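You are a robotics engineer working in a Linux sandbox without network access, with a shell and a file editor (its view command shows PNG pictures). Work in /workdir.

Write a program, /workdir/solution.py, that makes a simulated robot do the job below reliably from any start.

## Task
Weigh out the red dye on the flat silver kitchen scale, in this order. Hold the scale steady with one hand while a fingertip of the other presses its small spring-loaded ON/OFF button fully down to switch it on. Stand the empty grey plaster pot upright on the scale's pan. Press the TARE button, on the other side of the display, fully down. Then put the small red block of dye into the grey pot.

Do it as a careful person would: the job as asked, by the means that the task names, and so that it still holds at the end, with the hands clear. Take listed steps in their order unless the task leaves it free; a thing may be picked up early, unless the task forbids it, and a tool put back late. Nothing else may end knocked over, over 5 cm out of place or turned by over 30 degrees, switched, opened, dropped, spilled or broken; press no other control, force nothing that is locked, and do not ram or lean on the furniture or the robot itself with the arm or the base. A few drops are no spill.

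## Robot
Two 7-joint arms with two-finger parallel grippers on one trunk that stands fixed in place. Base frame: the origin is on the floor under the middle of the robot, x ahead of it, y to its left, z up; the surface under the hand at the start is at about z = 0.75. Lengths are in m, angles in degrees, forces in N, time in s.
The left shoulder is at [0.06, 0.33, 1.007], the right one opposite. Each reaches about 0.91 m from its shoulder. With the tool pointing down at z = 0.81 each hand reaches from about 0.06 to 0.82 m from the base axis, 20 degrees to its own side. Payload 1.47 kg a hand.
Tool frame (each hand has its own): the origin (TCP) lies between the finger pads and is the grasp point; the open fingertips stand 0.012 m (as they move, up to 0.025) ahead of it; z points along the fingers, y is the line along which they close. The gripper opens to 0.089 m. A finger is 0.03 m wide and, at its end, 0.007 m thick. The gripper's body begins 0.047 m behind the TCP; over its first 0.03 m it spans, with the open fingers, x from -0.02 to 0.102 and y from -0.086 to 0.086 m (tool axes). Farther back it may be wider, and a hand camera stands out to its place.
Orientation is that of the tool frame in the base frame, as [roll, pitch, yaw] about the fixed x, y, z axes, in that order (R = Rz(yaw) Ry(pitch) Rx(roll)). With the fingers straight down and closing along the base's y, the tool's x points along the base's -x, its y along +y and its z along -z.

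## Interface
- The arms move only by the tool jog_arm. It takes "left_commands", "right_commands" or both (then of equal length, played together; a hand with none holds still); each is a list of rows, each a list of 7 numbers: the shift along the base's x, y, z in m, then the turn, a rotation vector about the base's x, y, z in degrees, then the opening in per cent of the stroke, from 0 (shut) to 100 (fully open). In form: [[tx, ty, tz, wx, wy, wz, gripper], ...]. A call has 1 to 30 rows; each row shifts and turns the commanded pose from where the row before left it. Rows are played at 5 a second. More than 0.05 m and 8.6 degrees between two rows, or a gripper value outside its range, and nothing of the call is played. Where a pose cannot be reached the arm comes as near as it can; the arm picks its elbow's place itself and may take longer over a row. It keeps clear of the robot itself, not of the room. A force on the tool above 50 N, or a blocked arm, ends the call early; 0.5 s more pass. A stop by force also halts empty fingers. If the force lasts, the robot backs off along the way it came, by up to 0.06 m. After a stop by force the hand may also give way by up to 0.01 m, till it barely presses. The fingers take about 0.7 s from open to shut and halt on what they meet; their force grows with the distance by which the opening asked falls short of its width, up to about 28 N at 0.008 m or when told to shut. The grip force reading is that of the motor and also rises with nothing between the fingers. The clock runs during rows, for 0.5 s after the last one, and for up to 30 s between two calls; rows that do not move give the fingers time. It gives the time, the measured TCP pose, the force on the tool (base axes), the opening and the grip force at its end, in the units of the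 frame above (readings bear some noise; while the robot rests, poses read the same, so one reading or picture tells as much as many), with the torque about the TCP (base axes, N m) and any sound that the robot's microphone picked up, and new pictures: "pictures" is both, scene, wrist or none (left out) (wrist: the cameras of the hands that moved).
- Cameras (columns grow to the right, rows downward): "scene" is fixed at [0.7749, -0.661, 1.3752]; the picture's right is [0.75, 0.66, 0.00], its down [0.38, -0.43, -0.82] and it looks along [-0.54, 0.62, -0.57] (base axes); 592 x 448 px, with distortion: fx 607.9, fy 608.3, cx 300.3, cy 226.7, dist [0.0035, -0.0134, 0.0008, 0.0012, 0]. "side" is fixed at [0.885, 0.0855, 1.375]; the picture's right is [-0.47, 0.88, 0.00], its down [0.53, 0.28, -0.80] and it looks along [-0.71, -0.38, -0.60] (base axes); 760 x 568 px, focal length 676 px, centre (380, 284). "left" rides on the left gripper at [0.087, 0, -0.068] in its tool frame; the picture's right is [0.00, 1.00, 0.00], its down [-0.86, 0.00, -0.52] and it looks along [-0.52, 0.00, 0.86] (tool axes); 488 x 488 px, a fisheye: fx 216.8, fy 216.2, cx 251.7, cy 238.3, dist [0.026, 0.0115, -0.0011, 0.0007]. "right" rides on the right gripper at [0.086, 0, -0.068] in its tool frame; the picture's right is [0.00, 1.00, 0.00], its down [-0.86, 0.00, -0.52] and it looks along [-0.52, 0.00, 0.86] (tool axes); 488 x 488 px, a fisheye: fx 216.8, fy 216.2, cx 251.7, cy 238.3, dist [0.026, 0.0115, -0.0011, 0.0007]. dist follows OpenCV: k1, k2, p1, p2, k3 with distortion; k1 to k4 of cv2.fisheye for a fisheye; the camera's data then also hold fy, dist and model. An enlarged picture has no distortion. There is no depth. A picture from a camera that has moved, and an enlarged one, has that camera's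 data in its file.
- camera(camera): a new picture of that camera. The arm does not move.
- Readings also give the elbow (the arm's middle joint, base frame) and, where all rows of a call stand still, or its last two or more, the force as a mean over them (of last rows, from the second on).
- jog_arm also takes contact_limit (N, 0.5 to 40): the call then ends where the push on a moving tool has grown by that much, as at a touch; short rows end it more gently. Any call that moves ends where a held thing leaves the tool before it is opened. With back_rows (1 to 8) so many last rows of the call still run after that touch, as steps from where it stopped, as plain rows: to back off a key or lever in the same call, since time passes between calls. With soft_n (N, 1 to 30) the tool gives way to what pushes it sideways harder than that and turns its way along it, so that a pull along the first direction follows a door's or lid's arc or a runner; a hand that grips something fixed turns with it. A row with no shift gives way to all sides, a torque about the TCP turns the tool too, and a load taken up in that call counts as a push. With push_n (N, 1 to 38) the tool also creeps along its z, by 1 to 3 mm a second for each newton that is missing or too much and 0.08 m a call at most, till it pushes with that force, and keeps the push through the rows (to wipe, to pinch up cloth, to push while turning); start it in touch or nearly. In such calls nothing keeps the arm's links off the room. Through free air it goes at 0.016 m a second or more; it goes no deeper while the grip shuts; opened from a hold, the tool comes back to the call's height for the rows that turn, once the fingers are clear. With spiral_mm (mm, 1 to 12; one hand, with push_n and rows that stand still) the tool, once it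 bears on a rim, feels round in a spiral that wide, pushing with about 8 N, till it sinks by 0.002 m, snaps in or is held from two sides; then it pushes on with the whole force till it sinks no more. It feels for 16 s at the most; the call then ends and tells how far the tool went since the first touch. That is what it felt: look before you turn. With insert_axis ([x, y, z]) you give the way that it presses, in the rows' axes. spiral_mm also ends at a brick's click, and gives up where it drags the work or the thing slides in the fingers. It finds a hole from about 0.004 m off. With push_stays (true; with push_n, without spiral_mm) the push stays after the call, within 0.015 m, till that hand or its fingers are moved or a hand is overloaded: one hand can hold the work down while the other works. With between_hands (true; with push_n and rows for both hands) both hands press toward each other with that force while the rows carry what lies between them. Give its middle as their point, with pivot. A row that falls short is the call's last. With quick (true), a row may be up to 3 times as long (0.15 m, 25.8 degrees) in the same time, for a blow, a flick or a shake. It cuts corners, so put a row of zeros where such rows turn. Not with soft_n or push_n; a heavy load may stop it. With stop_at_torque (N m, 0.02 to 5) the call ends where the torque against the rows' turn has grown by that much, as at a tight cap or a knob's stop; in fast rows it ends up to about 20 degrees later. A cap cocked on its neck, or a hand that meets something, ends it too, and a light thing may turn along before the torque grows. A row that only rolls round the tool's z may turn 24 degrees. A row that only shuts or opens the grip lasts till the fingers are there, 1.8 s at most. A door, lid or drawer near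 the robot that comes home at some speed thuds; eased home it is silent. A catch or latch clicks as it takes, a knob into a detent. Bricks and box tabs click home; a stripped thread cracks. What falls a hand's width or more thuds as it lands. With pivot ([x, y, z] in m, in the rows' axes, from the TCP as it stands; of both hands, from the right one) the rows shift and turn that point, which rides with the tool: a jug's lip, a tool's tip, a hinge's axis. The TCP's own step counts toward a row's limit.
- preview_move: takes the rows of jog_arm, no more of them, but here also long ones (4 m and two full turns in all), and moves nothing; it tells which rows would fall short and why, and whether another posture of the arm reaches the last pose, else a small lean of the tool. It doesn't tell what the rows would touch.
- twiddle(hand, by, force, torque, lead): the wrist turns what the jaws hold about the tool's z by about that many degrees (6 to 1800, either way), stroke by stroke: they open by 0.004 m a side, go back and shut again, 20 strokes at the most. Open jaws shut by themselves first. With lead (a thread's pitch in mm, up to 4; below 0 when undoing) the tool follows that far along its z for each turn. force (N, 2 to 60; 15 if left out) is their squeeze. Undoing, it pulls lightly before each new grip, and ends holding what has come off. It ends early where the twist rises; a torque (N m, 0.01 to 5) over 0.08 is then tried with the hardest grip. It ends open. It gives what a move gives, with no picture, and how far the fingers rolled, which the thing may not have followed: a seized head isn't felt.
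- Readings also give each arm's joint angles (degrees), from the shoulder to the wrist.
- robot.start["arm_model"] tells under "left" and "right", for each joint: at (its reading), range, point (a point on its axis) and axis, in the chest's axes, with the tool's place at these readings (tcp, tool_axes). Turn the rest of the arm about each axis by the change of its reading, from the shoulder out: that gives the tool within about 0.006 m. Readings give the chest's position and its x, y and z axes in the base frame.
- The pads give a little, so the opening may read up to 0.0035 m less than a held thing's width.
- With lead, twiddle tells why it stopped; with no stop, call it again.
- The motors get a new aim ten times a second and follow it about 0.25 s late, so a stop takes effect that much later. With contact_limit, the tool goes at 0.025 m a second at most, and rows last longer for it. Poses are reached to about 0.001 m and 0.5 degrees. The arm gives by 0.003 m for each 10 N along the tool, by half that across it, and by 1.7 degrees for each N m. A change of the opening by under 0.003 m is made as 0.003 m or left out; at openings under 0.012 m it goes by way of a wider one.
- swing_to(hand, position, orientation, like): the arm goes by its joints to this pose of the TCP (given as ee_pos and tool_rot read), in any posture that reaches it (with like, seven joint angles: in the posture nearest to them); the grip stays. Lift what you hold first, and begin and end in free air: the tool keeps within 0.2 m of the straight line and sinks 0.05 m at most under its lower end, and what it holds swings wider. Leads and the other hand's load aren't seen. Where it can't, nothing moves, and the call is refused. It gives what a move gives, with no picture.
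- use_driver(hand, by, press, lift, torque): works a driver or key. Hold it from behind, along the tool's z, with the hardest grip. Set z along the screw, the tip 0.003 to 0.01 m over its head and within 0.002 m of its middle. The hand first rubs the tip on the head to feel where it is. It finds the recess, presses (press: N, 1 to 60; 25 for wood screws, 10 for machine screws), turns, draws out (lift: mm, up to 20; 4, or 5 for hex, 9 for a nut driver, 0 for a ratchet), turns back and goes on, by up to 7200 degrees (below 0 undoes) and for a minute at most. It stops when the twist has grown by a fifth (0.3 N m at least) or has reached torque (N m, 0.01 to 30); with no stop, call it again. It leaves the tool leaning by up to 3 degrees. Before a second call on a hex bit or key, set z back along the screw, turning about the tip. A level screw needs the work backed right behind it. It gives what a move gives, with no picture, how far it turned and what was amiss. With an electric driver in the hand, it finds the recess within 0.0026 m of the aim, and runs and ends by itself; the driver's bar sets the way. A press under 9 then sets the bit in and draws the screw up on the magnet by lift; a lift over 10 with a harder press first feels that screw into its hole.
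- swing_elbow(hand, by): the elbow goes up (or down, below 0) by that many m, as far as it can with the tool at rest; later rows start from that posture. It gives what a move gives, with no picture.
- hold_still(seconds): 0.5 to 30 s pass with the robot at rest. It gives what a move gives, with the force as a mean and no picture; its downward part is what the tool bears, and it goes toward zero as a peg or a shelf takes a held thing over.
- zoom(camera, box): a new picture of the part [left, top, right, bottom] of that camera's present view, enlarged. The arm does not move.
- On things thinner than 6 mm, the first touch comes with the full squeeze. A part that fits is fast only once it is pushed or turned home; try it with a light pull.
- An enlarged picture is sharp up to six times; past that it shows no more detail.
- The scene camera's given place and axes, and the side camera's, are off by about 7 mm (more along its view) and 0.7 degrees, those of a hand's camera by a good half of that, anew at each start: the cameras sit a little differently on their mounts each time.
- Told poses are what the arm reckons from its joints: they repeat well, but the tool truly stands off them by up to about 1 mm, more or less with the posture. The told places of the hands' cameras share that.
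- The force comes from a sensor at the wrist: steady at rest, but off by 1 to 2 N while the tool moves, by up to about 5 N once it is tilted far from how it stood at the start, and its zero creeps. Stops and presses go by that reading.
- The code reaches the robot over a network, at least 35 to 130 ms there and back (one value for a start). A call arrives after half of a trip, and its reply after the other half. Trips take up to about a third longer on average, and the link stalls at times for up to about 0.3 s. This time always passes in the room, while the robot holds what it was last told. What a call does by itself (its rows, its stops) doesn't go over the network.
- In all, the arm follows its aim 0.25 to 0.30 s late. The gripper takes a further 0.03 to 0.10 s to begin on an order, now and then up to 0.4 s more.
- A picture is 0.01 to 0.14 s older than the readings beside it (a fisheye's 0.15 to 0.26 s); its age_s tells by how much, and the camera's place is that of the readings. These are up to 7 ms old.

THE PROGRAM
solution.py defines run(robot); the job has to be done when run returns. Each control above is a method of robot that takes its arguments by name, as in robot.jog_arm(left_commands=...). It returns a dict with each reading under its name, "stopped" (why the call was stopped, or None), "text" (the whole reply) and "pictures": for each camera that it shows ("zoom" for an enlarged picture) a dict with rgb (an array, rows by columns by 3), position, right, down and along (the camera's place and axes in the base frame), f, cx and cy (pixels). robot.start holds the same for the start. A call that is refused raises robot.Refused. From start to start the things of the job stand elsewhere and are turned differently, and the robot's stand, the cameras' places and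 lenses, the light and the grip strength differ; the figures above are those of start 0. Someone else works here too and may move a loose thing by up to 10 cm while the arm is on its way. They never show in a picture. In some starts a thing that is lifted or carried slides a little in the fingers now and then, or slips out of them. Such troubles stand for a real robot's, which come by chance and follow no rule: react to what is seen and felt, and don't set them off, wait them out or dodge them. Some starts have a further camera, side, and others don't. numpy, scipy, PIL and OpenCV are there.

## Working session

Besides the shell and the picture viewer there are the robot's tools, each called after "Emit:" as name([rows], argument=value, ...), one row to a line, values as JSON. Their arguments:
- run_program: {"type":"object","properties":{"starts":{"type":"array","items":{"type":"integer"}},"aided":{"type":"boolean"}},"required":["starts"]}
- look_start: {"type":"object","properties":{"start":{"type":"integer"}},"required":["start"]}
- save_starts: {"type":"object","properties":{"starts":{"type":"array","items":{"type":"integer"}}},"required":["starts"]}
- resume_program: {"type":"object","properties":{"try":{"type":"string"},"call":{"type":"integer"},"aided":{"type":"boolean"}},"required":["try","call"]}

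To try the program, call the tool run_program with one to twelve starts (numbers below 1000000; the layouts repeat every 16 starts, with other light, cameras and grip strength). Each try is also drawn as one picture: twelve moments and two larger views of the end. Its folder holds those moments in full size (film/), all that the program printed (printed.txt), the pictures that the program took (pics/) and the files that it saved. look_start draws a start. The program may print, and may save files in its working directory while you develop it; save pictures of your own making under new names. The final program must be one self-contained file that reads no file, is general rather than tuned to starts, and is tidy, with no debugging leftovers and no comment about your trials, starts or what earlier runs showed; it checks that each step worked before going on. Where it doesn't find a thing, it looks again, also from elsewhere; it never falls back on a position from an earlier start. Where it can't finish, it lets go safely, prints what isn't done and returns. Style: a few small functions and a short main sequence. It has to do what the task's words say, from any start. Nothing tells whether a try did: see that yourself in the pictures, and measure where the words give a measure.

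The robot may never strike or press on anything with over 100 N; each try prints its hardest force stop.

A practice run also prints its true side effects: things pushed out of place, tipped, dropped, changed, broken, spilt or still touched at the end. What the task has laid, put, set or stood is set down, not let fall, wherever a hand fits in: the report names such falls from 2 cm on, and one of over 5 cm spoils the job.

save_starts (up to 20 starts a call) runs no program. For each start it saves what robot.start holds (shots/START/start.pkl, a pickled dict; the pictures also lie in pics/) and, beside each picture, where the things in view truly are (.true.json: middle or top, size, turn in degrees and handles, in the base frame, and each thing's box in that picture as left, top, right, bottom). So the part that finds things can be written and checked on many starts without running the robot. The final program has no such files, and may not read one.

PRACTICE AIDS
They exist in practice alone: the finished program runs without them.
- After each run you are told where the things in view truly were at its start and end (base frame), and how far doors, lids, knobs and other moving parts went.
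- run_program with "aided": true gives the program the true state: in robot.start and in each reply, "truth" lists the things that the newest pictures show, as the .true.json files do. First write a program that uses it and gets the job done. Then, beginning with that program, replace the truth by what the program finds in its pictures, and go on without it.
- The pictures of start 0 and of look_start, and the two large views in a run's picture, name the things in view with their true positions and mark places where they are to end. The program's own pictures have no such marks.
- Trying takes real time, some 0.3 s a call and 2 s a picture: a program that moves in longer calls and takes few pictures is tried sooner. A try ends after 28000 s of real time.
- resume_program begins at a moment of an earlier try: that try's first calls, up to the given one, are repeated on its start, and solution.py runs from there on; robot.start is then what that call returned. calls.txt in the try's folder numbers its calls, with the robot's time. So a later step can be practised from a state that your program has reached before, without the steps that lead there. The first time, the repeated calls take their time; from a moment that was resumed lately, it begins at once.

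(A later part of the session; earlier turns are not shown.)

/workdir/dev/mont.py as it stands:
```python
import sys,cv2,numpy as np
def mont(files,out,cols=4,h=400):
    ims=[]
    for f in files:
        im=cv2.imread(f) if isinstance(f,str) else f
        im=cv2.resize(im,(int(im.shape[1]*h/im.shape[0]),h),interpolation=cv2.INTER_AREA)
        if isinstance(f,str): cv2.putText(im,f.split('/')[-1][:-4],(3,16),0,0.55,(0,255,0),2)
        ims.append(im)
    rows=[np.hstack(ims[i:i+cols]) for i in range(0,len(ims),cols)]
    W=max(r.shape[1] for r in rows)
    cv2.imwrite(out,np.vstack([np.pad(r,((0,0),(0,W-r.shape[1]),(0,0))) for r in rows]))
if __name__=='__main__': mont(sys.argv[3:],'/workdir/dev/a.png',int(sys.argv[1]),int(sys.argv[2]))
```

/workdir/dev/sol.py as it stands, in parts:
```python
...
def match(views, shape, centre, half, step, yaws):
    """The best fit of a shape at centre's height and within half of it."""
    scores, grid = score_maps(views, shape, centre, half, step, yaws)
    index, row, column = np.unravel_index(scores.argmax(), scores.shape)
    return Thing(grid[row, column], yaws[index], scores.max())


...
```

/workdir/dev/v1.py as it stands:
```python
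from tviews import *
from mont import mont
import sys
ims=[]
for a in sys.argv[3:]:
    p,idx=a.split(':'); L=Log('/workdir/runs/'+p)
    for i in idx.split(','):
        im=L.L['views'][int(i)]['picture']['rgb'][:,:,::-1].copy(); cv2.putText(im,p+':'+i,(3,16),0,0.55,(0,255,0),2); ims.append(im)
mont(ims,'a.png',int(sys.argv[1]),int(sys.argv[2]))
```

Emit:
run_program(starts=[33,34,36,37,38,39,40,41,42,43,44,45], aided=true)

```text
start 33: the program ran to its end; ended at 183 s after 97 calls; force stops 0; side effects: none; picture: runs/015_start33/film.png
truly, at the start (base frame, m): kitchen scale middle [0.313, 0.077, 0.759], turned -76.0 degrees; scale power button middle [0.229, 0.106, 0.769], slid to -0.0 (shut 0.0, open 0.001); candle pot middle [0.32, -0.247, 0.777], turned -32.0 degrees; scale pan top [0.325, 0.08, 0.768], turned -76.0 degrees; tare button middle [0.253, 0.011, 0.769], slid to -0.0 (shut 0.0, open 0.001); block of candle dye middle [0.346, -0.085, 0.758], turned -50.0 degrees; cork middle [0.451, 0.314, 0.966], turned -35.0 degrees; cork middle [0.389, 0.319, 0.965], turned -36.0 degrees; oil bottle middle [0.451, 0.314, 0.857], turned -35.0 degrees; cork middle [0.384, 0.397, 0.963], turned -1.0 degrees; oil bottle middle [0.389, 0.319, 0.856], turned -36.0 degrees; note spike middle [0.509, 0.202, 0.865], turned -28.0 degrees; cork middle [0.47, 0.434, 0.968], turned -15.0 degrees; confetti paper cup middle [0.468, -0.348, 0.784], turned -39.0 degrees; oil bottle middle [0.384, 0.397, 0.855], turned -1.0 degrees; note spike middle [0.642, 0.209, 0.865], turned -32.0 degrees
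truly, at the end (base frame, m): kitchen scale middle [0.313, 0.077, 0.759], turned -75.0 degrees; scale power button middle [0.229, 0.106, 0.769], slid to -0.0 (shut 0.0, open 0.001); candle pot middle [0.326, 0.079, 0.795], turned -32.0 degrees; scale pan top [0.325, 0.08, 0.768], turned -75.0 degrees; tare button middle [0.253, 0.011, 0.769], slid to -0.0 (shut 0.0, open 0.001); cork middle [0.47, 0.434, 0.968], turned -15.0 degrees; cork middle [0.383, 0.474, 0.964], turned -16.0 degrees; cork middle [0.384, 0.397, 0.963], turned -1.0 degrees; cork middle [0.389, 0.319, 0.965], turned -36.0 degrees; cork middle [0.451, 0.314, 0.966], turned -35.0 degrees; cork middle [0.39, 0.612, 0.963], turned -52.0 degrees; oil bottle middle [0.47, 0.434, 0.858], turned -15.0 degrees; oil bottle middle [0.383, 0.474, 0.856], turned -16.0 degrees; oil bottle middle [0.384, 0.397, 0.855], turned -1.0 degrees; oil bottle middle [0.389, 0.319, 0.856], turned -36.0 degrees; oil bottle middle [0.451, 0.314, 0.857], turned -35.0 degrees
truly, parts that move: scale power button slides from 0 (shut) to 1 (open) mm: -0 at the start, -0 to 1 on the way, -0 at the end; tare button slides from 0 (shut) to 1 (open) mm: -0 at the start, -0 to 1 on the way, -0 at the end; pliers handle turns from 0 (shut) to 7 (open) degrees: -0 at the start, -0 to -0 on the way, -0 at the end
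STEP stand the pot on the pan None

start 34: the program ran to its end; ended at 189 s after 85 calls; force stops 0; side effects: none; picture: runs/015_start34/film.png
truly, at the start (base frame, m): kitchen scale middle [0.594, 0.186, 0.759], turned -77.0 degrees; scale power button middle [0.51, 0.217, 0.769], slid to -0.0 (shut 0.0, open 0.001); candle pot middle [0.645, -0.102, 0.777], turned 150.0 degrees; scale pan top [0.606, 0.189, 0.768], turned -77.0 degrees; tare button middle [0.532, 0.121, 0.769], slid to -0.0 (shut 0.0, open 0.001); block of candle dye middle [0.537, -0.244, 0.758], turned 166.0 degrees; cork middle [0.689, 0.369, 0.965], turned -36.0 degrees
truly, at the end (base frame, m): kitchen scale middle [0.594, 0.186, 0.759], turned -77.0 degrees; scale power button middle [0.51, 0.217, 0.769], slid to -0.0 (shut 0.0, open 0.001); candle pot middle [0.602, 0.19, 0.795], turned -131.0 degrees; scale pan top [0.606, 0.189, 0.768], turned -77.0 degrees; tare button middle [0.532, 0.121, 0.769], slid to -0.0 (shut 0.0, open 0.001); block of candle dye middle [0.599, 0.189, 0.784], turned 166.0 degrees; cork middle [0.684, 0.447, 0.963], turned -1.0 degrees; cork middle [0.683, 0.524, 0.964], turned -16.0 degrees; cork middle [0.689, 0.369, 0.965], turned -36.0 degrees; cork middle [0.751, 0.364, 0.966], turned -35.0 degrees; cork middle [0.69, 0.662, 0.963], turned -52.0 degrees; cork middle [0.77, 0.484, 0.968], turned -15.0 degrees; oil bottle middle [0.684, 0.447, 0.855], turned -1.0 degrees; oil bottle middle [0.683, 0.524, 0.856], turned -16.0 degrees; oil bottle middle [0.689, 0.369, 0.856], turned -36.0 degrees; leaflet middle [0.651, -0.387, 0.75], its own corners [[0.572, -0.489, 0.75], [0.72, -0.496, 0.75], [0.73, -0.286, 0.75],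 [0.582, -0.279, 0.751]], 100% lying open
truly, parts that move: scale power button slides from 0 (shut) to 1 (open) mm: -0 at the start, -0 to 1 on the way, -0 at the end; tare button slides from 0 (shut) to 1 (open) mm: -0 at the start, -0 to 1 on the way, -0 at the end; pliers handle turns from 0 (shut) to 7 (open) degrees: -0 at the start, -0 to -0 on the way, -0 at the end

start 36: the program ran to its end; ended at 191 s after 98 calls; force stops 0; side effects: none; picture: runs/015_start36/film.png
truly, at the start (base frame, m): kitchen scale middle [0.302, 0.085, 0.759], turned 55.0 degrees; scale power button middle [0.335, 0.002, 0.769], slid to -0.0 (shut 0.0, open 0.001); candle pot middle [0.25, -0.159, 0.777], turned -117.0 degrees; scale pan top [0.292, 0.092, 0.768], turned 55.0 degrees; tare button middle [0.391, 0.083, 0.769], slid to -0.0 (shut 0.0, open 0.001); block of candle dye middle [0.32, -0.316, 0.758], turned -91.0 degrees; cork middle [0.451, 0.264, 0.966], turned -35.0 degrees; cork middle [0.389, 0.269, 0.965], turned -36.0 degrees; cork middle [0.384, 0.347, 0.963], turned -1.0 degrees; oil bottle middle [0.451, 0.264, 0.857], turned -35.0 degrees; oil bottle middle [0.389, 0.269, 0.856], turned -36.0 degrees; cork middle [0.47, 0.384, 0.968], turned -15.0 degrees; note spike middle [0.509, 0.152, 0.865], turned -28.0 degrees; oil bottle middle [0.384, 0.347, 0.855], turned -1.0 degrees; cork middle [0.383, 0.424, 0.964], turned -16.0 degrees; oil bottle middle [0.47, 0.384, 0.858], turned -15.0 degrees
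truly, at the end (base frame, m): kitchen scale middle [0.302, 0.085, 0.759], turned 55.0 degrees; scale power button middle [0.336, 0.002, 0.769], slid to -0.0 (shut 0.0, open 0.001); candle pot middle [0.291, 0.09, 0.795], turned -110.0 degrees; scale pan top [0.292, 0.092, 0.768], turned 55.0 degrees; tare button middle [0.391, 0.083, 0.769], slid to -0.0 (shut 0.0, open 0.001); block of candle dye middle [0.296, 0.092, 0.784], turned -91.0 degrees; cork middle [0.383, 0.424, 0.964], turned -16.0 degrees; cork middle [0.47, 0.384, 0.968], turned -15.0 degrees; cork middle [0.384, 0.347, 0.963], turned -1.0 degrees; cork middle [0.39, 0.562, 0.963], turned -52.0 degrees; cork middle [0.389, 0.269, 0.965], turned -36.0 degrees; cork middle [0.451, 0.264, 0.966], turned -35.0 degrees; oil bottle middle [0.383, 0.424, 0.856], turned -16.0 degrees; oil bottle middle [0.47, 0.384, 0.858], turned -15.0 degrees; oil bottle middle [0.384, 0.347, 0.855], turned -1.0 degrees; oil bottle middle [0.39, 0.562, 0.855], turned -52.0 degrees
truly, parts that move: scale power button slides from 0 (shut) to 1 (open) mm: -0 at the start, -0 to 1 on the way, -0 at the end; tare button slides from 0 (shut) to 1 (open) mm: -0 at the start, -0 to 1 on the way, -0 at the end; pliers handle turns from 0 (shut) to 7 (open) degrees: -0 at the start, -0 to -0 on the way, -0 at the end
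STEP stand the pot on the pan None

start 37: the program ran to its end; ended at 182 s after 91 calls; force stops 0; side effects: none; picture: runs/015_start37/film.png
truly, at the start (base frame, m): kitchen scale middle [0.387, 0.063, 0.759], turned -172.0 degrees; scale power button middle [0.426, 0.144, 0.769], slid to -0.0 (shut 0.0, open 0.001); candle pot middle [0.334, -0.262, 0.777], turned -66.0 degrees; scale pan top [0.389, 0.051, 0.768], turned -172.0 degrees; tare button middle [0.329, 0.131, 0.769], slid to -0.0 (shut 0.0, open 0.001); block of candle dye middle [0.282, -0.095, 0.758], turned 61.0 degrees; cork middle [0.389, 0.269, 0.965], turned -36.0 degrees; cork middle [0.451, 0.264, 0.966], turned -35.0 degrees; cork middle [0.384, 0.347, 0.963], turned -1.0 degrees; confetti paper cup middle [0.468, -0.398, 0.784], turned -39.0 degrees; oil bottle middle [0.389, 0.269, 0.856], turned -36.0 degrees; oil bottle middle [0.451, 0.264, 0.857], turned -35.0 degrees; cork middle [0.47, 0.384, 0.968], turned -15.0 degrees; red-taped note spike middle [0.573, -0.204, 0.866], turned -37.0 degrees; cork middle [0.383, 0.424, 0.964], turned -16.0 degrees; oil bottle middle [0.384, 0.347, 0.855], turned -1.0 degrees
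truly, at the end (base frame, m): kitchen scale middle [0.387, 0.063, 0.759], turned -172.0 degrees; scale power button middle [0.426, 0.144, 0.769], slid to -0.0 (shut 0.0, open 0.001); candle pot middle [0.385, 0.056, 0.795], turned -62.0 degrees; scale pan top [0.389, 0.051, 0.768], turned -172.0 degrees; tare button middle [0.329, 0.131, 0.769], slid to -0.0 (shut 0.0, open 0.001); block of candle dye middle [0.385, 0.06, 0.784], turned 63.0 degrees; cork middle [0.383, 0.424, 0.964], turned -16.0 degrees; cork middle [0.47, 0.384, 0.968], turned -15.0 degrees; cork middle [0.384, 0.347, 0.963], turned -1.0 degrees; cork middle [0.389, 0.269, 0.965], turned -36.0 degrees; cork middle [0.451, 0.264, 0.966], turned -35.0 degrees; oil bottle middle [0.383, 0.424, 0.856], turned -16.0 degrees; oil bottle middle [0.47, 0.384, 0.858], turned -15.0 degrees; oil bottle middle [0.384, 0.347, 0.855], turned -1.0 degrees; oil bottle middle [0.39, 0.562, 0.855], turned -52.0 degrees; oil bottle middle [0.389, 0.269, 0.856], turned -36.0 degrees
truly, parts that move: scale power button slides from 0 (shut) to 1 (open) mm: -0 at the start, -0 to 1 on the way, -0 at the end; tare button slides from 0 (shut) to 1 (open) mm: -0 at the start, -0 to 1 on the way, -0 at the end; pliers handle turns from 0 (shut) to 7 (open) degrees: -0 at the start, -0 to -0 on the way, -0 at the end

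start 38: the program ran to its end; ended at 185 s after 93 calls; force stops 0; side effects: none; picture: runs/015_start38/film.png
truly, at the start (base frame, m): kitchen scale middle [0.445, -0.012, 0.759], turned 99.0 degrees; scale power button middle [0.526, -0.049, 0.769], slid to -0.0 (shut 0.0, open 0.001); candle pot middle [0.256, -0.286, 0.777], turned 148.0 degrees; scale pan top [0.433, -0.014, 0.768], turned 99.0 degrees; tare button middle [0.511, 0.048, 0.769], slid to -0.0 (shut 0.0, open 0.001); block of candle dye middle [0.308, -0.148, 0.758], turned 79.0 degrees; cork middle [0.45, 0.264, 0.966], turned -35.0 degrees; confetti paper cup middle [0.468, -0.398, 0.784], turned -39.0 degrees; cork middle [0.389, 0.269, 0.965], turned -36.0 degrees; note spike middle [0.509, 0.152, 0.865], turned -28.0 degrees; oil bottle middle [0.45, 0.264, 0.857], turned -35.0 degrees; leaflet middle [0.351, -0.487, 0.75], its own corners [[0.272, -0.589, 0.75], [0.42, -0.596, 0.75], [0.43, -0.386, 0.75], [0.282, -0.379, 0.751]], 100% lying open; oil bottle middle [0.389, 0.269, 0.856], turned -36.0 degrees; note spike middle [0.661, 0.071, 0.865], turned -34.0 degrees; folded note middle [0.641, -0.091, 0.757], turned -29.0 degrees; note spike middle [0.642, 0.159, 0.865], turned -32.0 degrees
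truly, at the end (base frame, m): kitchen scale middle [0.445, -0.012, 0.759], turned 99.0 degrees; scale power button middle [0.526, -0.049, 0.769], slid to -0.0 (shut 0.0, open 0.001); candle pot middle [0.435, -0.014, 0.795], turned 149.0 degrees; scale pan top [0.433, -0.014, 0.768], turned 99.0 degrees; tare button middle [0.511, 0.048, 0.769], slid to -0.0 (shut 0.0, open 0.001); block of candle dye middle [0.436, -0.013, 0.784], turned 78.0 degrees; cork middle [0.383, 0.424, 0.964], turned -16.0 degrees; cork middle [0.47, 0.384, 0.968], turned -15.0 degrees; cork middle [0.384, 0.347, 0.963], turned -1.0 degrees; cork middle [0.389, 0.562, 0.963], turned -52.0 degrees; cork middle [0.389, 0.269, 0.965], turned -36.0 degrees; cork middle [0.45, 0.264, 0.966], turned -35.0 degrees; oil bottle middle [0.383, 0.424, 0.856], turned -16.0 degrees; oil bottle middle [0.47, 0.384, 0.858], turned -15.0 degrees; oil bottle middle [0.384, 0.347, 0.855], turned -1.0 degrees; oil bottle middle [0.389, 0.562, 0.855], turned -52.0 degrees
truly, parts that move: scale power button slides from 0 (shut) to 1 (open) mm: -0 at the start, -0 to 1 on the way, -0 at the end; tare button slides from 0 (shut) to 1 (open) mm: -0 at the start, -0 to 1 on the way, -0 at the end
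STEP stand the pot on the pan None

start 39: the program ran to its end; ended at 168 s after 86 calls; force stops 0; side effects: none; picture: runs/015_start39/film.png
truly, at the start (base frame, m): kitchen scale middle [0.349, 0.049, 0.759], turned -3.0 degrees; scale power button middle [0.297, -0.023, 0.769], slid to -0.0 (shut 0.0, open 0.001); candle pot middle [0.28, -0.309, 0.777], turned 148.0 degrees; scale pan top [0.35, 0.061, 0.768], turned -3.0 degrees; tare button middle [0.395, -0.028, 0.769], slid to -0.0 (shut 0.0, open 0.001); block of candle dye middle [0.389, -0.189, 0.758], turned -11.0 degrees; cork middle [0.389, 0.269, 0.965], turned -36.0 degrees; cork middle [0.45, 0.264, 0.966], turned -35.0 degrees; cork middle [0.384, 0.347, 0.963], turned -1.0 degrees; confetti paper cup middle [0.468, -0.398, 0.784], turned -39.0 degrees; oil bottle middle [0.389, 0.269, 0.856], turned -36.0 degrees; oil bottle middle [0.45, 0.264, 0.857], turned -35.0 degrees; cork middle [0.47, 0.384, 0.968], turned -15.0 degrees; leaflet middle [0.351, -0.487, 0.75], its own corners [[0.272, -0.589, 0.75], [0.42, -0.596, 0.75], [0.43, -0.386, 0.75], [0.282, -0.379, 0.751]], 100% lying open; note spike middle [0.509, 0.152, 0.865], turned -28.0 degrees; cork middle [0.383, 0.424, 0.964], turned -16.0 degrees
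truly, at the end (base frame, m): kitchen scale middle [0.349, 0.049, 0.759], turned -2.0 degrees; scale power button middle [0.297, -0.023, 0.769], slid to -0.0 (shut 0.0, open 0.001); candle pot middle [0.352, 0.06, 0.795], turned 153.0 degrees; scale pan top [0.35, 0.061, 0.768], turned -2.0 degrees; tare button middle [0.395, -0.028, 0.769], slid to -0.0 (shut 0.0, open 0.001); block of candle dye middle [0.352, 0.06, 0.784], turned -10.0 degrees; cork middle [0.383, 0.424, 0.964], turned -16.0 degrees; cork middle [0.384, 0.347, 0.963], turned -1.0 degrees; cork middle [0.389, 0.269, 0.965], turned -36.0 degrees; cork middle [0.45, 0.264, 0.966], turned -35.0 degrees; oil bottle middle [0.383, 0.424, 0.856], turned -16.0 degrees; oil bottle middle [0.47, 0.384, 0.858], turned -15.0 degrees; oil bottle middle [0.384, 0.347, 0.855], turned -1.0 degrees; oil bottle middle [0.389, 0.562, 0.855], turned -52.0 degrees; oil bottle middle [0.389, 0.269, 0.856], turned -36.0 degrees; oil bottle middle [0.45, 0.264, 0.857], turned -35.0 degrees
truly, parts that move: scale power button slides from 0 (shut) to 1 (open) mm: -0 at the start, -0 to 1 on the way, -0 at the end; tare button slides from 0 (shut) to 1 (open) mm: -0 at the start, -0 to 1 on the way, -0 at the end; pliers handle turns from 0 (shut) to 7 (open) degrees: -0 at the start, -0 to -0 on the way, -0 at the end

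start 40: the program ran to its end; ended at 185 s after 95 calls; force stops 0; side effects: none; picture: runs/015_start40/film.png
truly, at the start (base frame, m): kitchen scale middle [0.281, -0.018, 0.759], turned 101.0 degrees; scale power button middle [0.363, -0.052, 0.769], slid to -0.0 (shut 0.0, open 0.001); candle pot middle [0.275, -0.3, 0.777], turned -121.0 degrees; scale pan top [0.269, -0.02, 0.768], turned 101.0 degrees; tare button middle [0.345, 0.044, 0.769], slid to -0.0 (shut 0.0, open 0.001); block of candle dye middle [0.237, -0.171, 0.758], turned -19.0 degrees; cork middle [0.451, 0.214, 0.966], turned -35.0 degrees; cork middle [0.389, 0.219, 0.965], turned -36.0 degrees; confetti paper cup middle [0.468, -0.448, 0.784], turned -39.0 degrees; note spike middle [0.509, 0.102, 0.865], turned -28.0 degrees; oil bottle middle [0.451, 0.214, 0.857], turned -35.0 degrees; oil bottle middle [0.389, 0.219, 0.856], turned -36.0 degrees; cork middle [0.384, 0.297, 0.963], turned -1.0 degrees; note spike middle [0.661, 0.021, 0.865], turned -34.0 degrees; note spike middle [0.642, 0.109, 0.865], turned -32.0 degrees; leaflet middle [0.351, -0.537, 0.75], its own corners [[0.272, -0.639, 0.75], [0.42, -0.646, 0.75], [0.43, -0.436, 0.75], [0.282, -0.429, 0.751]], 100% lying open
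truly, at the end (base frame, m): kitchen scale middle [0.281, -0.018, 0.759], turned 101.0 degrees; scale power button middle [0.364, -0.052, 0.769], slid to -0.0 (shut 0.0, open 0.001); candle pot middle [0.271, -0.021, 0.795], turned -118.0 degrees; scale pan top [0.269, -0.02, 0.768], turned 101.0 degrees; tare button middle [0.345, 0.044, 0.769], slid to -0.0 (shut 0.0, open 0.001); block of candle dye middle [0.273, -0.02, 0.784], turned -20.0 degrees; cork middle [0.39, 0.512, 0.963], turned -52.0 degrees; cork middle [0.383, 0.374, 0.964], turned -16.0 degrees; cork middle [0.47, 0.334, 0.968], turned -15.0 degrees; cork middle [0.384, 0.297, 0.963], turned -1.0 degrees; cork middle [0.389, 0.219, 0.965], turned -36.0 degrees; cork middle [0.451, 0.214, 0.966], turned -35.0 degrees; oil bottle middle [0.39, 0.512, 0.855], turned -52.0 degrees; oil bottle middle [0.383, 0.374, 0.856], turned -16.0 degrees; oil bottle middle [0.47, 0.334, 0.858], turned -15.0 degrees; oil bottle middle [0.384, 0.297, 0.855], turned -1.0 degrees
truly, parts that move: scale power button slides from 0 (shut) to 1 (open) mm: -0 at the start, -0 to 1 on the way, -0 at the end; tare button slides from 0 (shut) to 1 (open) mm: -0 at the start, -0 to 1 on the way, -0 at the end; pliers handle turns from 0 (shut) to 7 (open) degrees: -0 at the start, -0 to -0 on the way, -0 at the end
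STEP stand the pot on the pan None

start 41: the program ran to its end; ended at 178 s after 92 calls; force stops 0; side effects: none; picture: runs/015_start41/film.png
truly, at the start (base frame, m): kitchen scale middle [0.387, 0.063, 0.759], turned -172.0 degrees; scale power button middle [0.426, 0.144, 0.769], slid to -0.0 (shut 0.0, open 0.001); candle pot middle [0.303, -0.303, 0.777], turned 13.0 degrees; scale pan top [0.389, 0.051, 0.768], turned -172.0 degrees; tare button middle [0.329, 0.131, 0.769], slid to -0.0 (shut 0.0, open 0.001); block of candle dye middle [0.423, -0.11, 0.758], turned 89.0 degrees; cork middle [0.451, 0.264, 0.966], turned -35.0 degrees; cork middle [0.389, 0.269, 0.965], turned -36.0 degrees; cork middle [0.384, 0.347, 0.963], turned -1.0 degrees; oil bottle middle [0.451, 0.264, 0.857], turned -35.0 degrees; oil bottle middle [0.389, 0.269, 0.856], turned -36.0 degrees; cork middle [0.47, 0.384, 0.968], turned -15.0 degrees; note spike middle [0.509, 0.152, 0.865], turned -28.0 degrees; oil bottle middle [0.384, 0.347, 0.855], turned -1.0 degrees; cork middle [0.383, 0.424, 0.964], turned -16.0 degrees; oil bottle middle [0.47, 0.384, 0.858], turned -15.0 degrees
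truly, at the end (base frame, m): kitchen scale middle [0.387, 0.063, 0.759], turned -172.0 degrees; scale power button middle [0.426, 0.144, 0.769], slid to -0.0 (shut 0.0, open 0.001); candle pot middle [0.387, 0.054, 0.795], turned 40.0 degrees; scale pan top [0.389, 0.051, 0.768], turned -172.0 degrees; tare button middle [0.329, 0.131, 0.769], slid to -0.0 (shut 0.0, open 0.001); block of candle dye middle [0.385, 0.057, 0.784], turned 91.0 degrees; cork middle [0.384, 0.347, 0.963], turned -1.0 degrees; cork middle [0.389, 0.269, 0.965], turned -36.0 degrees; cork middle [0.451, 0.264, 0.966], turned -35.0 degrees; oil bottle middle [0.383, 0.424, 0.856], turned -16.0 degrees; oil bottle middle [0.47, 0.384, 0.858], turned -15.0 degrees; oil bottle middle [0.384, 0.347, 0.855], turned -1.0 degrees; oil bottle middle [0.39, 0.562, 0.855], turned -52.0 degrees; oil bottle middle [0.389, 0.269, 0.856], turned -36.0 degrees; oil bottle middle [0.451, 0.264, 0.857], turned -35.0 degrees; confetti paper cup middle [0.468, -0.398, 0.784], turned -39.0 degrees
truly, parts that move: scale power button slides from 0 (shut) to 1 (open) mm: -0 at the start, -0 to 1 on the way, -0 at the end; tare button slides from 0 (shut) to 1 (open) mm: -0 at the start, -0 to 1 on the way, -0 at the end; pliers handle turns from 0 (shut) to 7 (open) degrees: -0 at the start, -0 to -0 on the way, -0 at the end

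start 42: the program ran to its end; ended at 167 s after 86 calls; force stops 0; side effects: none; picture: runs/015_start42/film.png
truly, at the start (base frame, m): kitchen scale middle [0.307, 0.158, 0.759], turned 81.0 degrees; scale power button middle [0.373, 0.098, 0.769], slid to -0.0 (shut 0.0, open 0.001); candle pot middle [0.24, -0.096, 0.777], turned -5.0 degrees; scale pan top [0.295, 0.16, 0.768], turned 81.0 degrees; tare button middle [0.388, 0.195, 0.769], slid to -0.0 (shut 0.0, open 0.001); block of candle dye middle [0.441, -0.041, 0.758], turned 123.0 degrees; cork middle [0.389, 0.319, 0.965], turned -36.0 degrees; cork middle [0.451, 0.314, 0.966], turned -35.0 degrees; cork middle [0.384, 0.397, 0.963], turned -1.0 degrees; cork middle [0.47, 0.434, 0.968], turned -15.0 degrees; oil bottle middle [0.389, 0.319, 0.856], turned -36.0 degrees; cork middle [0.383, 0.474, 0.964], turned -16.0 degrees; oil bottle middle [0.451, 0.314, 0.857], turned -35.0 degrees; oil bottle middle [0.384, 0.397, 0.855], turned -1.0 degrees; oil bottle middle [0.47, 0.434, 0.858], turned -15.0 degrees; note spike middle [0.509, 0.202, 0.865], turned -28.0 degrees
truly, at the end (base frame, m): kitchen scale middle [0.307, 0.158, 0.759], turned 81.0 degrees; scale power button middle [0.373, 0.098, 0.769], slid to -0.0 (shut 0.0, open 0.001); candle pot middle [0.296, 0.163, 0.795], turned -27.0 degrees; scale pan top [0.295, 0.16, 0.768], turned 81.0 degrees; tare button middle [0.388, 0.195, 0.769], slid to -0.0 (shut 0.0, open 0.001); block of candle dye middle [0.299, 0.167, 0.784], turned 124.0 degrees; cork middle [0.47, 0.434, 0.968], turned -15.0 degrees; cork middle [0.383, 0.474, 0.964], turned -16.0 degrees; cork middle [0.384, 0.397, 0.963], turned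 -1.0 degrees; cork middle [0.389, 0.319, 0.965], turned -36.0 degrees; cork middle [0.451, 0.314, 0.966], turned -35.0 degrees; cork middle [0.39, 0.612, 0.963], turned -52.0 degrees; oil bottle middle [0.47, 0.434, 0.858], turned -15.0 degrees; oil bottle middle [0.383, 0.474, 0.856], turned -16.0 degrees; oil bottle middle [0.384, 0.397, 0.855], turned -1.0 degrees; oil bottle middle [0.389, 0.319, 0.856], turned -36.0 degrees
truly, parts that move: scale power button slides from 0 (shut) to 1 (open) mm: -0 at the start, -0 to 1 on the way, -0 at the end; tare button slides from 0 (shut) to 1 (open) mm: -0 at the start, -0 to 1 on the way, -0 at the end; pliers handle turns from 0 (shut) to 7 (open) degrees: -0 at the start, -0 to -0 on the way, -0 at the end

start 43: the program ran to its end; ended at 170 s after 86 calls; force stops 0; side effects: none; picture: runs/015_start43/film.png
truly, at the start (base frame, m): kitchen scale middle [0.412, 0.024, 0.759], turned 4.0 degrees; scale power button middle [0.368, -0.054, 0.769], slid to -0.0 (shut 0.0, open 0.001); candle pot middle [0.4, -0.162, 0.777], turned -129.0 degrees; scale pan top [0.411, 0.036, 0.768], turned 4.0 degrees; tare button middle [0.466, -0.047, 0.769], slid to -0.0 (shut 0.0, open 0.001); block of candle dye middle [0.266, -0.08, 0.758], turned 147.0 degrees; cork middle [0.439, 0.319, 0.965], turned -36.0 degrees; cork middle [0.501, 0.314, 0.966], turned -35.0 degrees; cork middle [0.434, 0.397, 0.963], turned -1.0 degrees; oil bottle middle [0.439, 0.319, 0.856], turned -36.0 degrees; oil bottle middle [0.501, 0.314, 0.857], turned -35.0 degrees; note spike middle [0.559, 0.202, 0.865], turned -28.0 degrees; cork middle [0.52, 0.434, 0.968], turned -15.0 degrees; confetti paper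 cup middle [0.518, -0.348, 0.784], turned -39.0 degrees; oil bottle middle [0.434, 0.397, 0.855], turned -1.0 degrees; cork middle [0.433, 0.474, 0.964], turned -16.0 degrees
truly, at the end (base frame, m): kitchen scale middle [0.412, 0.024, 0.759], turned 4.0 degrees; scale power button middle [0.368, -0.054, 0.769], slid to -0.0 (shut 0.0, open 0.001); candle pot middle [0.412, 0.036, 0.795], turned -123.0 degrees; scale pan top [0.411, 0.036, 0.768], turned 4.0 degrees; tare button middle [0.466, -0.047, 0.769], slid to -0.0 (shut 0.0, open 0.001); block of candle dye middle [0.417, 0.034, 0.784], turned 147.0 degrees; cork middle [0.434, 0.397, 0.963], turned -1.0 degrees; cork middle [0.439, 0.319, 0.965], turned -36.0 degrees; cork middle [0.501, 0.314, 0.966], turned -35.0 degrees; oil bottle middle [0.433, 0.474, 0.856], turned -16.0 degrees; oil bottle middle [0.434, 0.397, 0.855], turned -1.0 degrees; oil bottle middle [0.52, 0.434, 0.858], turned -15.0 degrees; oil bottle middle [0.439, 0.319, 0.856], turned -36.0 degrees; oil bottle middle [0.501, 0.314, 0.857], turned -35.0 degrees; oil bottle middle [0.44, 0.612, 0.855], turned -52.0 degrees; leaflet middle [0.401, -0.437, 0.75], its own corners [[0.322, -0.539, 0.75], [0.47, -0.546, 0.75], [0.48, -0.336, 0.75], [0.332, -0.329, 0.751]], 100% lying open
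truly, parts that move: scale power button slides from 0 (shut) to 1 (open) mm: -0 at the start, -0 to 1 on the way, -0 at the end; tare button slides from 0 (shut) to 1 (open) mm: -0 at the start, -0 to 1 on the way, -0 at the end; pliers handle turns from 0 (shut) to 7 (open) degrees: -0 at the start, -0 to -0 on the way, -0 at the end

start 44: the program ran to its end; ended at 169 s after 86 calls; force stops 0; side effects: none; picture: runs/015_start44/film.png
truly, at the start (base frame, m): kitchen scale middle [0.335, 0.065, 0.759], turned 102.0 degrees; scale power button middle [0.418, 0.032, 0.769], slid to -0.0 (shut 0.0, open 0.001); candle pot middle [0.421, -0.206, 0.777], turned -156.0 degrees; scale pan top [0.323, 0.063, 0.768], turned 102.0 degrees; tare button middle [0.398, 0.128, 0.769], slid to -0.0 (shut 0.0, open 0.001); block of candle dye middle [0.292, -0.279, 0.758], turned -93.0 degrees; cork middle [0.389, 0.319, 0.965], turned -36.0 degrees; cork middle [0.451, 0.314, 0.966], turned -35.0 degrees; confetti paper cup middle [0.468, -0.348, 0.784], turned -39.0 degrees; cork middle [0.384, 0.397, 0.963], turned -1.0 degrees; oil bottle middle [0.389, 0.319, 0.856], turned -36.0 degrees; oil bottle middle [0.451, 0.314, 0.857], turned -35.0 degrees; leaflet middle [0.351, -0.437, 0.75], its own corners [[0.272, -0.539, 0.75], [0.42, -0.546, 0.75], [0.43, -0.336, 0.75], [0.282, -0.329, 0.751]], 100% lying open; cork middle [0.47, 0.434, 0.968], turned -15.0 degrees; red-taped note spike middle [0.573, -0.154, 0.866], turned -37.0 degrees; note spike middle [0.509, 0.202, 0.865], turned -28.0 degrees
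truly, at the end (base frame, m): kitchen scale middle [0.335, 0.065, 0.759], turned 102.0 degrees; scale power button middle [0.418, 0.032, 0.769], slid to -0.0 (shut 0.0, open 0.001); candle pot middle [0.327, 0.064, 0.795], turned -153.0 degrees; scale pan top [0.323, 0.063, 0.768], turned 102.0 degrees; tare button middle [0.398, 0.128, 0.769], slid to -0.0 (shut 0.0, open 0.001); block of candle dye middle [0.329, 0.068, 0.784], turned -93.0 degrees; cork middle [0.384, 0.397, 0.963], turned -1.0 degrees; cork middle [0.389, 0.319, 0.965], turned -36.0 degrees; oil bottle middle [0.383, 0.474, 0.856], turned -16.0 degrees; oil bottle middle [0.384, 0.397, 0.855], turned -1.0 degrees; oil bottle middle [0.389, 0.319, 0.856], turned -36.0 degrees; oil bottle middle [0.451, 0.314, 0.857], turned -35.0 degrees; oil bottle middle [0.39, 0.612, 0.855], turned -52.0 degrees; confetti paper cup middle [0.468, -0.348, 0.784], turned -39.0 degrees; leaflet middle [0.351, -0.437, 0.75], its own corners [[0.272, -0.539, 0.75], [0.42, -0.546, 0.75], [0.43, -0.336, 0.75], [0.282, -0.329, 0.751]], 100% lying open; pliers handle middle [0.571, 0.323, 0.762], turned to -0.0 degrees (shut 0.0, open 7.0)
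truly, parts that move: scale power button slides from 0 (shut) to 1 (open) mm: -0 at the start, -0 to 1 on the way, -0 at the end; tare button slides from 0 (shut) to 1 (open) mm: -0 at the start, -0 to 1 on the way, -0 at the end; pliers handle turns from 0 (shut) to 7 (open) degrees: -0 at the start, -0 to -0 on the way, -0 at the end

start 45: the program ran to its end; ended at 182 s after 89 calls; force stops 0; side effects: none; picture: runs/015_start45/film.png
truly, at the start (base frame, m): kitchen scale middle [0.319, 0.035, 0.759], turned 67.0 degrees; scale power button middle [0.369, -0.039, 0.769], slid to -0.0 (shut 0.0, open 0.001); candle pot middle [0.314, -0.367, 0.777], turned -164.0 degrees; scale pan top [0.308, 0.04, 0.768], turned 67.0 degrees; tare button middle [0.407, 0.052, 0.769], slid to -0.0 (shut 0.0, open 0.001); block of candle dye middle [0.242, -0.156, 0.758], turned -37.0 degrees; cork middle [0.45, 0.214, 0.966], turned -35.0 degrees; cork middle [0.389, 0.219, 0.965], turned -36.0 degrees; confetti paper cup middle [0.468, -0.448, 0.784], turned -39.0 degrees; note spike middle [0.509, 0.102, 0.865], turned -28.0 degrees; oil bottle middle [0.45, 0.214, 0.857], turned -35.0 degrees; oil bottle middle [0.389, 0.219, 0.856], turned -36.0 degrees; red-taped note spike middle [0.573, -0.254, 0.866], turned -37.0 degrees; cork middle [0.384, 0.297, 0.963], turned -1.0 degrees; note spike middle [0.661, 0.021, 0.865], turned -34.0 degrees; cork middle [0.47, 0.334, 0.968], turned -15.0 degrees
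truly, at the end (base frame, m): kitchen scale middle [0.319, 0.035, 0.759], turned 67.0 degrees; scale power button middle [0.369, -0.039, 0.769], slid to -0.0 (shut 0.0, open 0.001); candle pot middle [0.309, 0.04, 0.795], turned -159.0 degrees; scale pan top [0.308, 0.04, 0.768], turned 67.0 degrees; tare button middle [0.407, 0.052, 0.769], slid to -0.0 (shut 0.0, open 0.001); block of candle dye middle [0.312, 0.039, 0.784], turned -38.0 degrees; cork middle [0.389, 0.512, 0.963], turned -52.0 degrees; cork middle [0.383, 0.374, 0.964], turned -16.0 degrees; cork middle [0.47, 0.334, 0.968], turned -15.0 degrees; cork middle [0.384, 0.297, 0.963], turned -1.0 degrees; cork middle [0.389, 0.219, 0.965], turned -36.0 degrees; cork middle [0.45, 0.214, 0.966], turned -35.0 degrees; oil bottle middle [0.389, 0.512, 0.855], turned -52.0 degrees; oil bottle middle [0.383, 0.374, 0.856], turned -16.0 degrees; oil bottle middle [0.47, 0.334, 0.858], turned -15.0 degrees; oil bottle middle [0.384, 0.297, 0.855], turned -1.0 degrees
truly, parts that move: scale power button slides from 0 (shut) to 1 (open) mm: -0 at the start, -0 to 1 on the way, -0 at the end; tare button slides from 0 (shut) to 1 (open) mm: -0 at the start, -0 to 1 on the way, -0 at the end; pliers handle turns from 0 (shut) to 7 (open) degrees: -0 at the start, -0 to -0 on the way, -0 at the end
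```

```bash
cd /workdir/dev; grep -h "RED" ../runs/015_start33/log.txt; cat > t16.py <<'EOF'
import glob,re,sys,collections,numpy as np
lo,hi=map(int,sys.argv[1:3]); R=collections.defaultdict(list)
for f in sorted(glob.glob('/workdir/runs/*/log.txt')):
    n=f.split('/')[-2]
    if not lo<=int(n.split('_')[0])<=hi: continue
    last=''
    for l in open(f):
        if l.startswith('    '): last=l.split()[1]
        m=re.match(r'FOUND (\w+) \[([\d, ]+)\].*score ([\d.-]+)(?: err \[(.*?)\] yaw (\S+))?',l)
        if m:
            ctx='multi' if ',' in m[2] else 'hover' if 'come_above' in last else 'carry' if 'carry_over' in last else 'over'
            e=np.hypot(*map(float,m[4].split()[:2])) if m[4] else 0
            R[m[1],ctx].append((float(m[3]),round(e,1),abs(float(m[5] or 0)),n,m[2][-3:]))
        m=re.match(r'THERE (\w+) (\d+) (\w+) (\S+)',l)
        if m: R['there',m[1],m[3]].append((float(m[4]),0,0,n,m[2]))
for k,v in sorted(R.items()):
    print(k,len(v),'low',[(x[0],x[3][1:].replace('start',''),x[4]) for x in sorted(v)[:4]],'\n      err',[(float(x[1]),x[3][1:].replace('start',''),x[4]) for x in sorted([x for x in v if x[1]<40],key=lambda x:-x[1])[:4]],'yaw',max(x[2] for x in v))
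EOF
python3 t16.py 13 15; i=$(grep -h "RED" ../runs/015_start33/log.txt | cut -d' ' -f2); python3 v1.py 2 480 015_start33:$((i-2)),$i
```

```text
RED 38 True
('block', 'hover') 26 low [(0.69, '14_27', '37'), (0.84, '15_43', '28'), (0.87, '14_29', '37'), (0.89, '14_26', '40')] 
      err [(4.9, '14_29', '37'), (4.5, '14_27', '37'), (2.4, '13_20', '30'), (2.4, '15_40', '30')] yaw 3.0
('block', 'multi') 24 low [(0.78, '15_36', ' 13'), (1.04, '13_14', ' 13'), (1.16, '15_43', ' 13'), (1.17, '13_51', ' 13')] 
      err [(6.3, '14_31', ' 13'), (5.0, '15_37', ' 13'), (5.0, '15_43', ' 13'), (4.8, '14_28', ' 13')] yaw 5.0
('block', 'over') 3 low [(0.58, '14_29', '36'), (0.87, '14_27', '41'), (0.9, '14_26', '39')] 
      err [(3.6, '14_27', '41'), (0.2, '14_26', '39'), (0.0, '14_29', '36')] yaw 1.0
('pot', 'carry') 21 low [(0.55, '15_37', '34'), (0.57, '15_38', '31'), (0.58, '14_26', '42'), (0.61, '15_43', '30')] 
      err [(14.0, '15_38', '31'), (4.9, '15_40', '32'), (4.8, '13_16', '30'), (4.1, '15_43', '30')] yaw 0.0
('pot', 'hover') 31 low [(0.69, '14_26', '25'), (0.77, '13_14', '18'), (0.78, '14_31', '27'), (0.78, '14_26', '22')] 
      err [(37.9, '15_33', '18'), (26.7, '15_40', '18'), (6.4, '14_29', '18'), (5.1, '14_29', '22')] yaw 0.0
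('pot', 'multi') 24 low [(0.76, '15_41', ' 13'), (0.77, '15_43', ' 13'), (0.77, '15_45', ' 13'), (0.77, '15_37', ' 13')] 
      err [(6.7, '15_38', ' 13'), (5.8, '15_39', ' 13'), (5.7, '14_28', ' 13'), (5.4, '15_41', ' 13')] yaw 0.0
('pot', 'over') 101 low [(0.89, '14_28', '25'), (0.89, '15_44', '25'), (0.99, '15_34', '22'), (1.01, '15_40', '27')] 
      err [(6.3, '15_37', '29'), (5.0, '15_42', '25'), (4.9, '13_57', '29'), (4.8, '15_34', '25')] yaw 0.0
('scale', 'carry') 27 low [(0.26, '15_33', '22'), (0.31, '15_41', '20'), (0.31, '13_57', '20'), (0.31, '13_53', '22')] 
      err [(31.1, '15_33', '22'), (3.8, '15_43', '20'), (3.6, '14_28', '20'), (3.5, '14_26', '27')] yaw 47.0
('scale', 'hover') 77 low [(0.48, '14_31', '14'), (0.48, '14_31', '23'), (0.49, '15_34', '14'), (0.6, '13_53', '15')] 
      err [(5.5, '14_23', '14'), (5.4, '13_57', '14'), (4.7, '13_53', '15'), (4.6, '15_43', '14')] yaw 2.0
('scale', 'multi') 54 low [(0.3, '15_33', ' 26'), (0.33, '15_41', ' 24'), (0.36, '13_57', ' 24'), (0.42, '15_37', ' 24')] 
      err [(18.2, '14_31', ' 33'), (15.5, '15_45', ' 11'), (13.8, '13_57', ' 24'), (13.5, '15_37', ' 24')] yaw 2.0
('scale', 'over') 71 low [(0.57, '14_29', '20'), (0.6, '15_34', '21'), (0.67, '15_44', '33'), (0.7, '14_29', '42')] 
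      err [(5.4, '15_37', '28'), (4.7, '13_53', '30'), (4.7, '15_34', '24'), (4.5, '15_45', '33')] yaw 2.0
('there', 'block', 'True') 26 low [(0.91, '14_31', '42'), (0.96, '14_28', '35'), (0.97, '13_16', '29'), (0.97, '15_43', '29')] 
      err [(0.0, '13_14', '29'), (0.0, '13_16', '29'), (0.0, '13_20', '31'), (0.0, '13_51', '29')] yaw 0
('there', 'pot', 'False') 2 low [(0.09, '14_26', '23'), (0.14, '15_36', '21')] 
      err [(0.0, '14_26', '23'), (0.0, '15_36', '21')] yaw 0
('there', 'pot', 'True') 26 low [(0.42, '14_28', '19'), (0.43, '15_36', '24'), (0.45, '14_26', '26'), (0.45, '15_43', '19')] 
      err [(0.0, '13_14', '19'), (0.0, '13_16', '19'), (0.0, '13_20', '21'), (0.0, '13_51', '19')] yaw 0
```

View /workdir/dev/a.png

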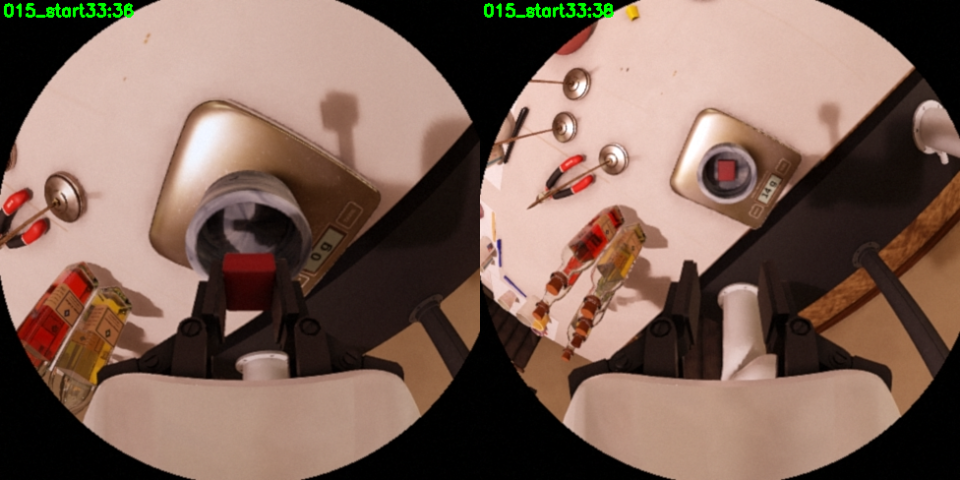

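```bash
cd /workdir/dev; python3 v1.py 4 330 014_start31:14 015_start34:14 015_start33:22 015_start41:20
```

```text
(no output)
```

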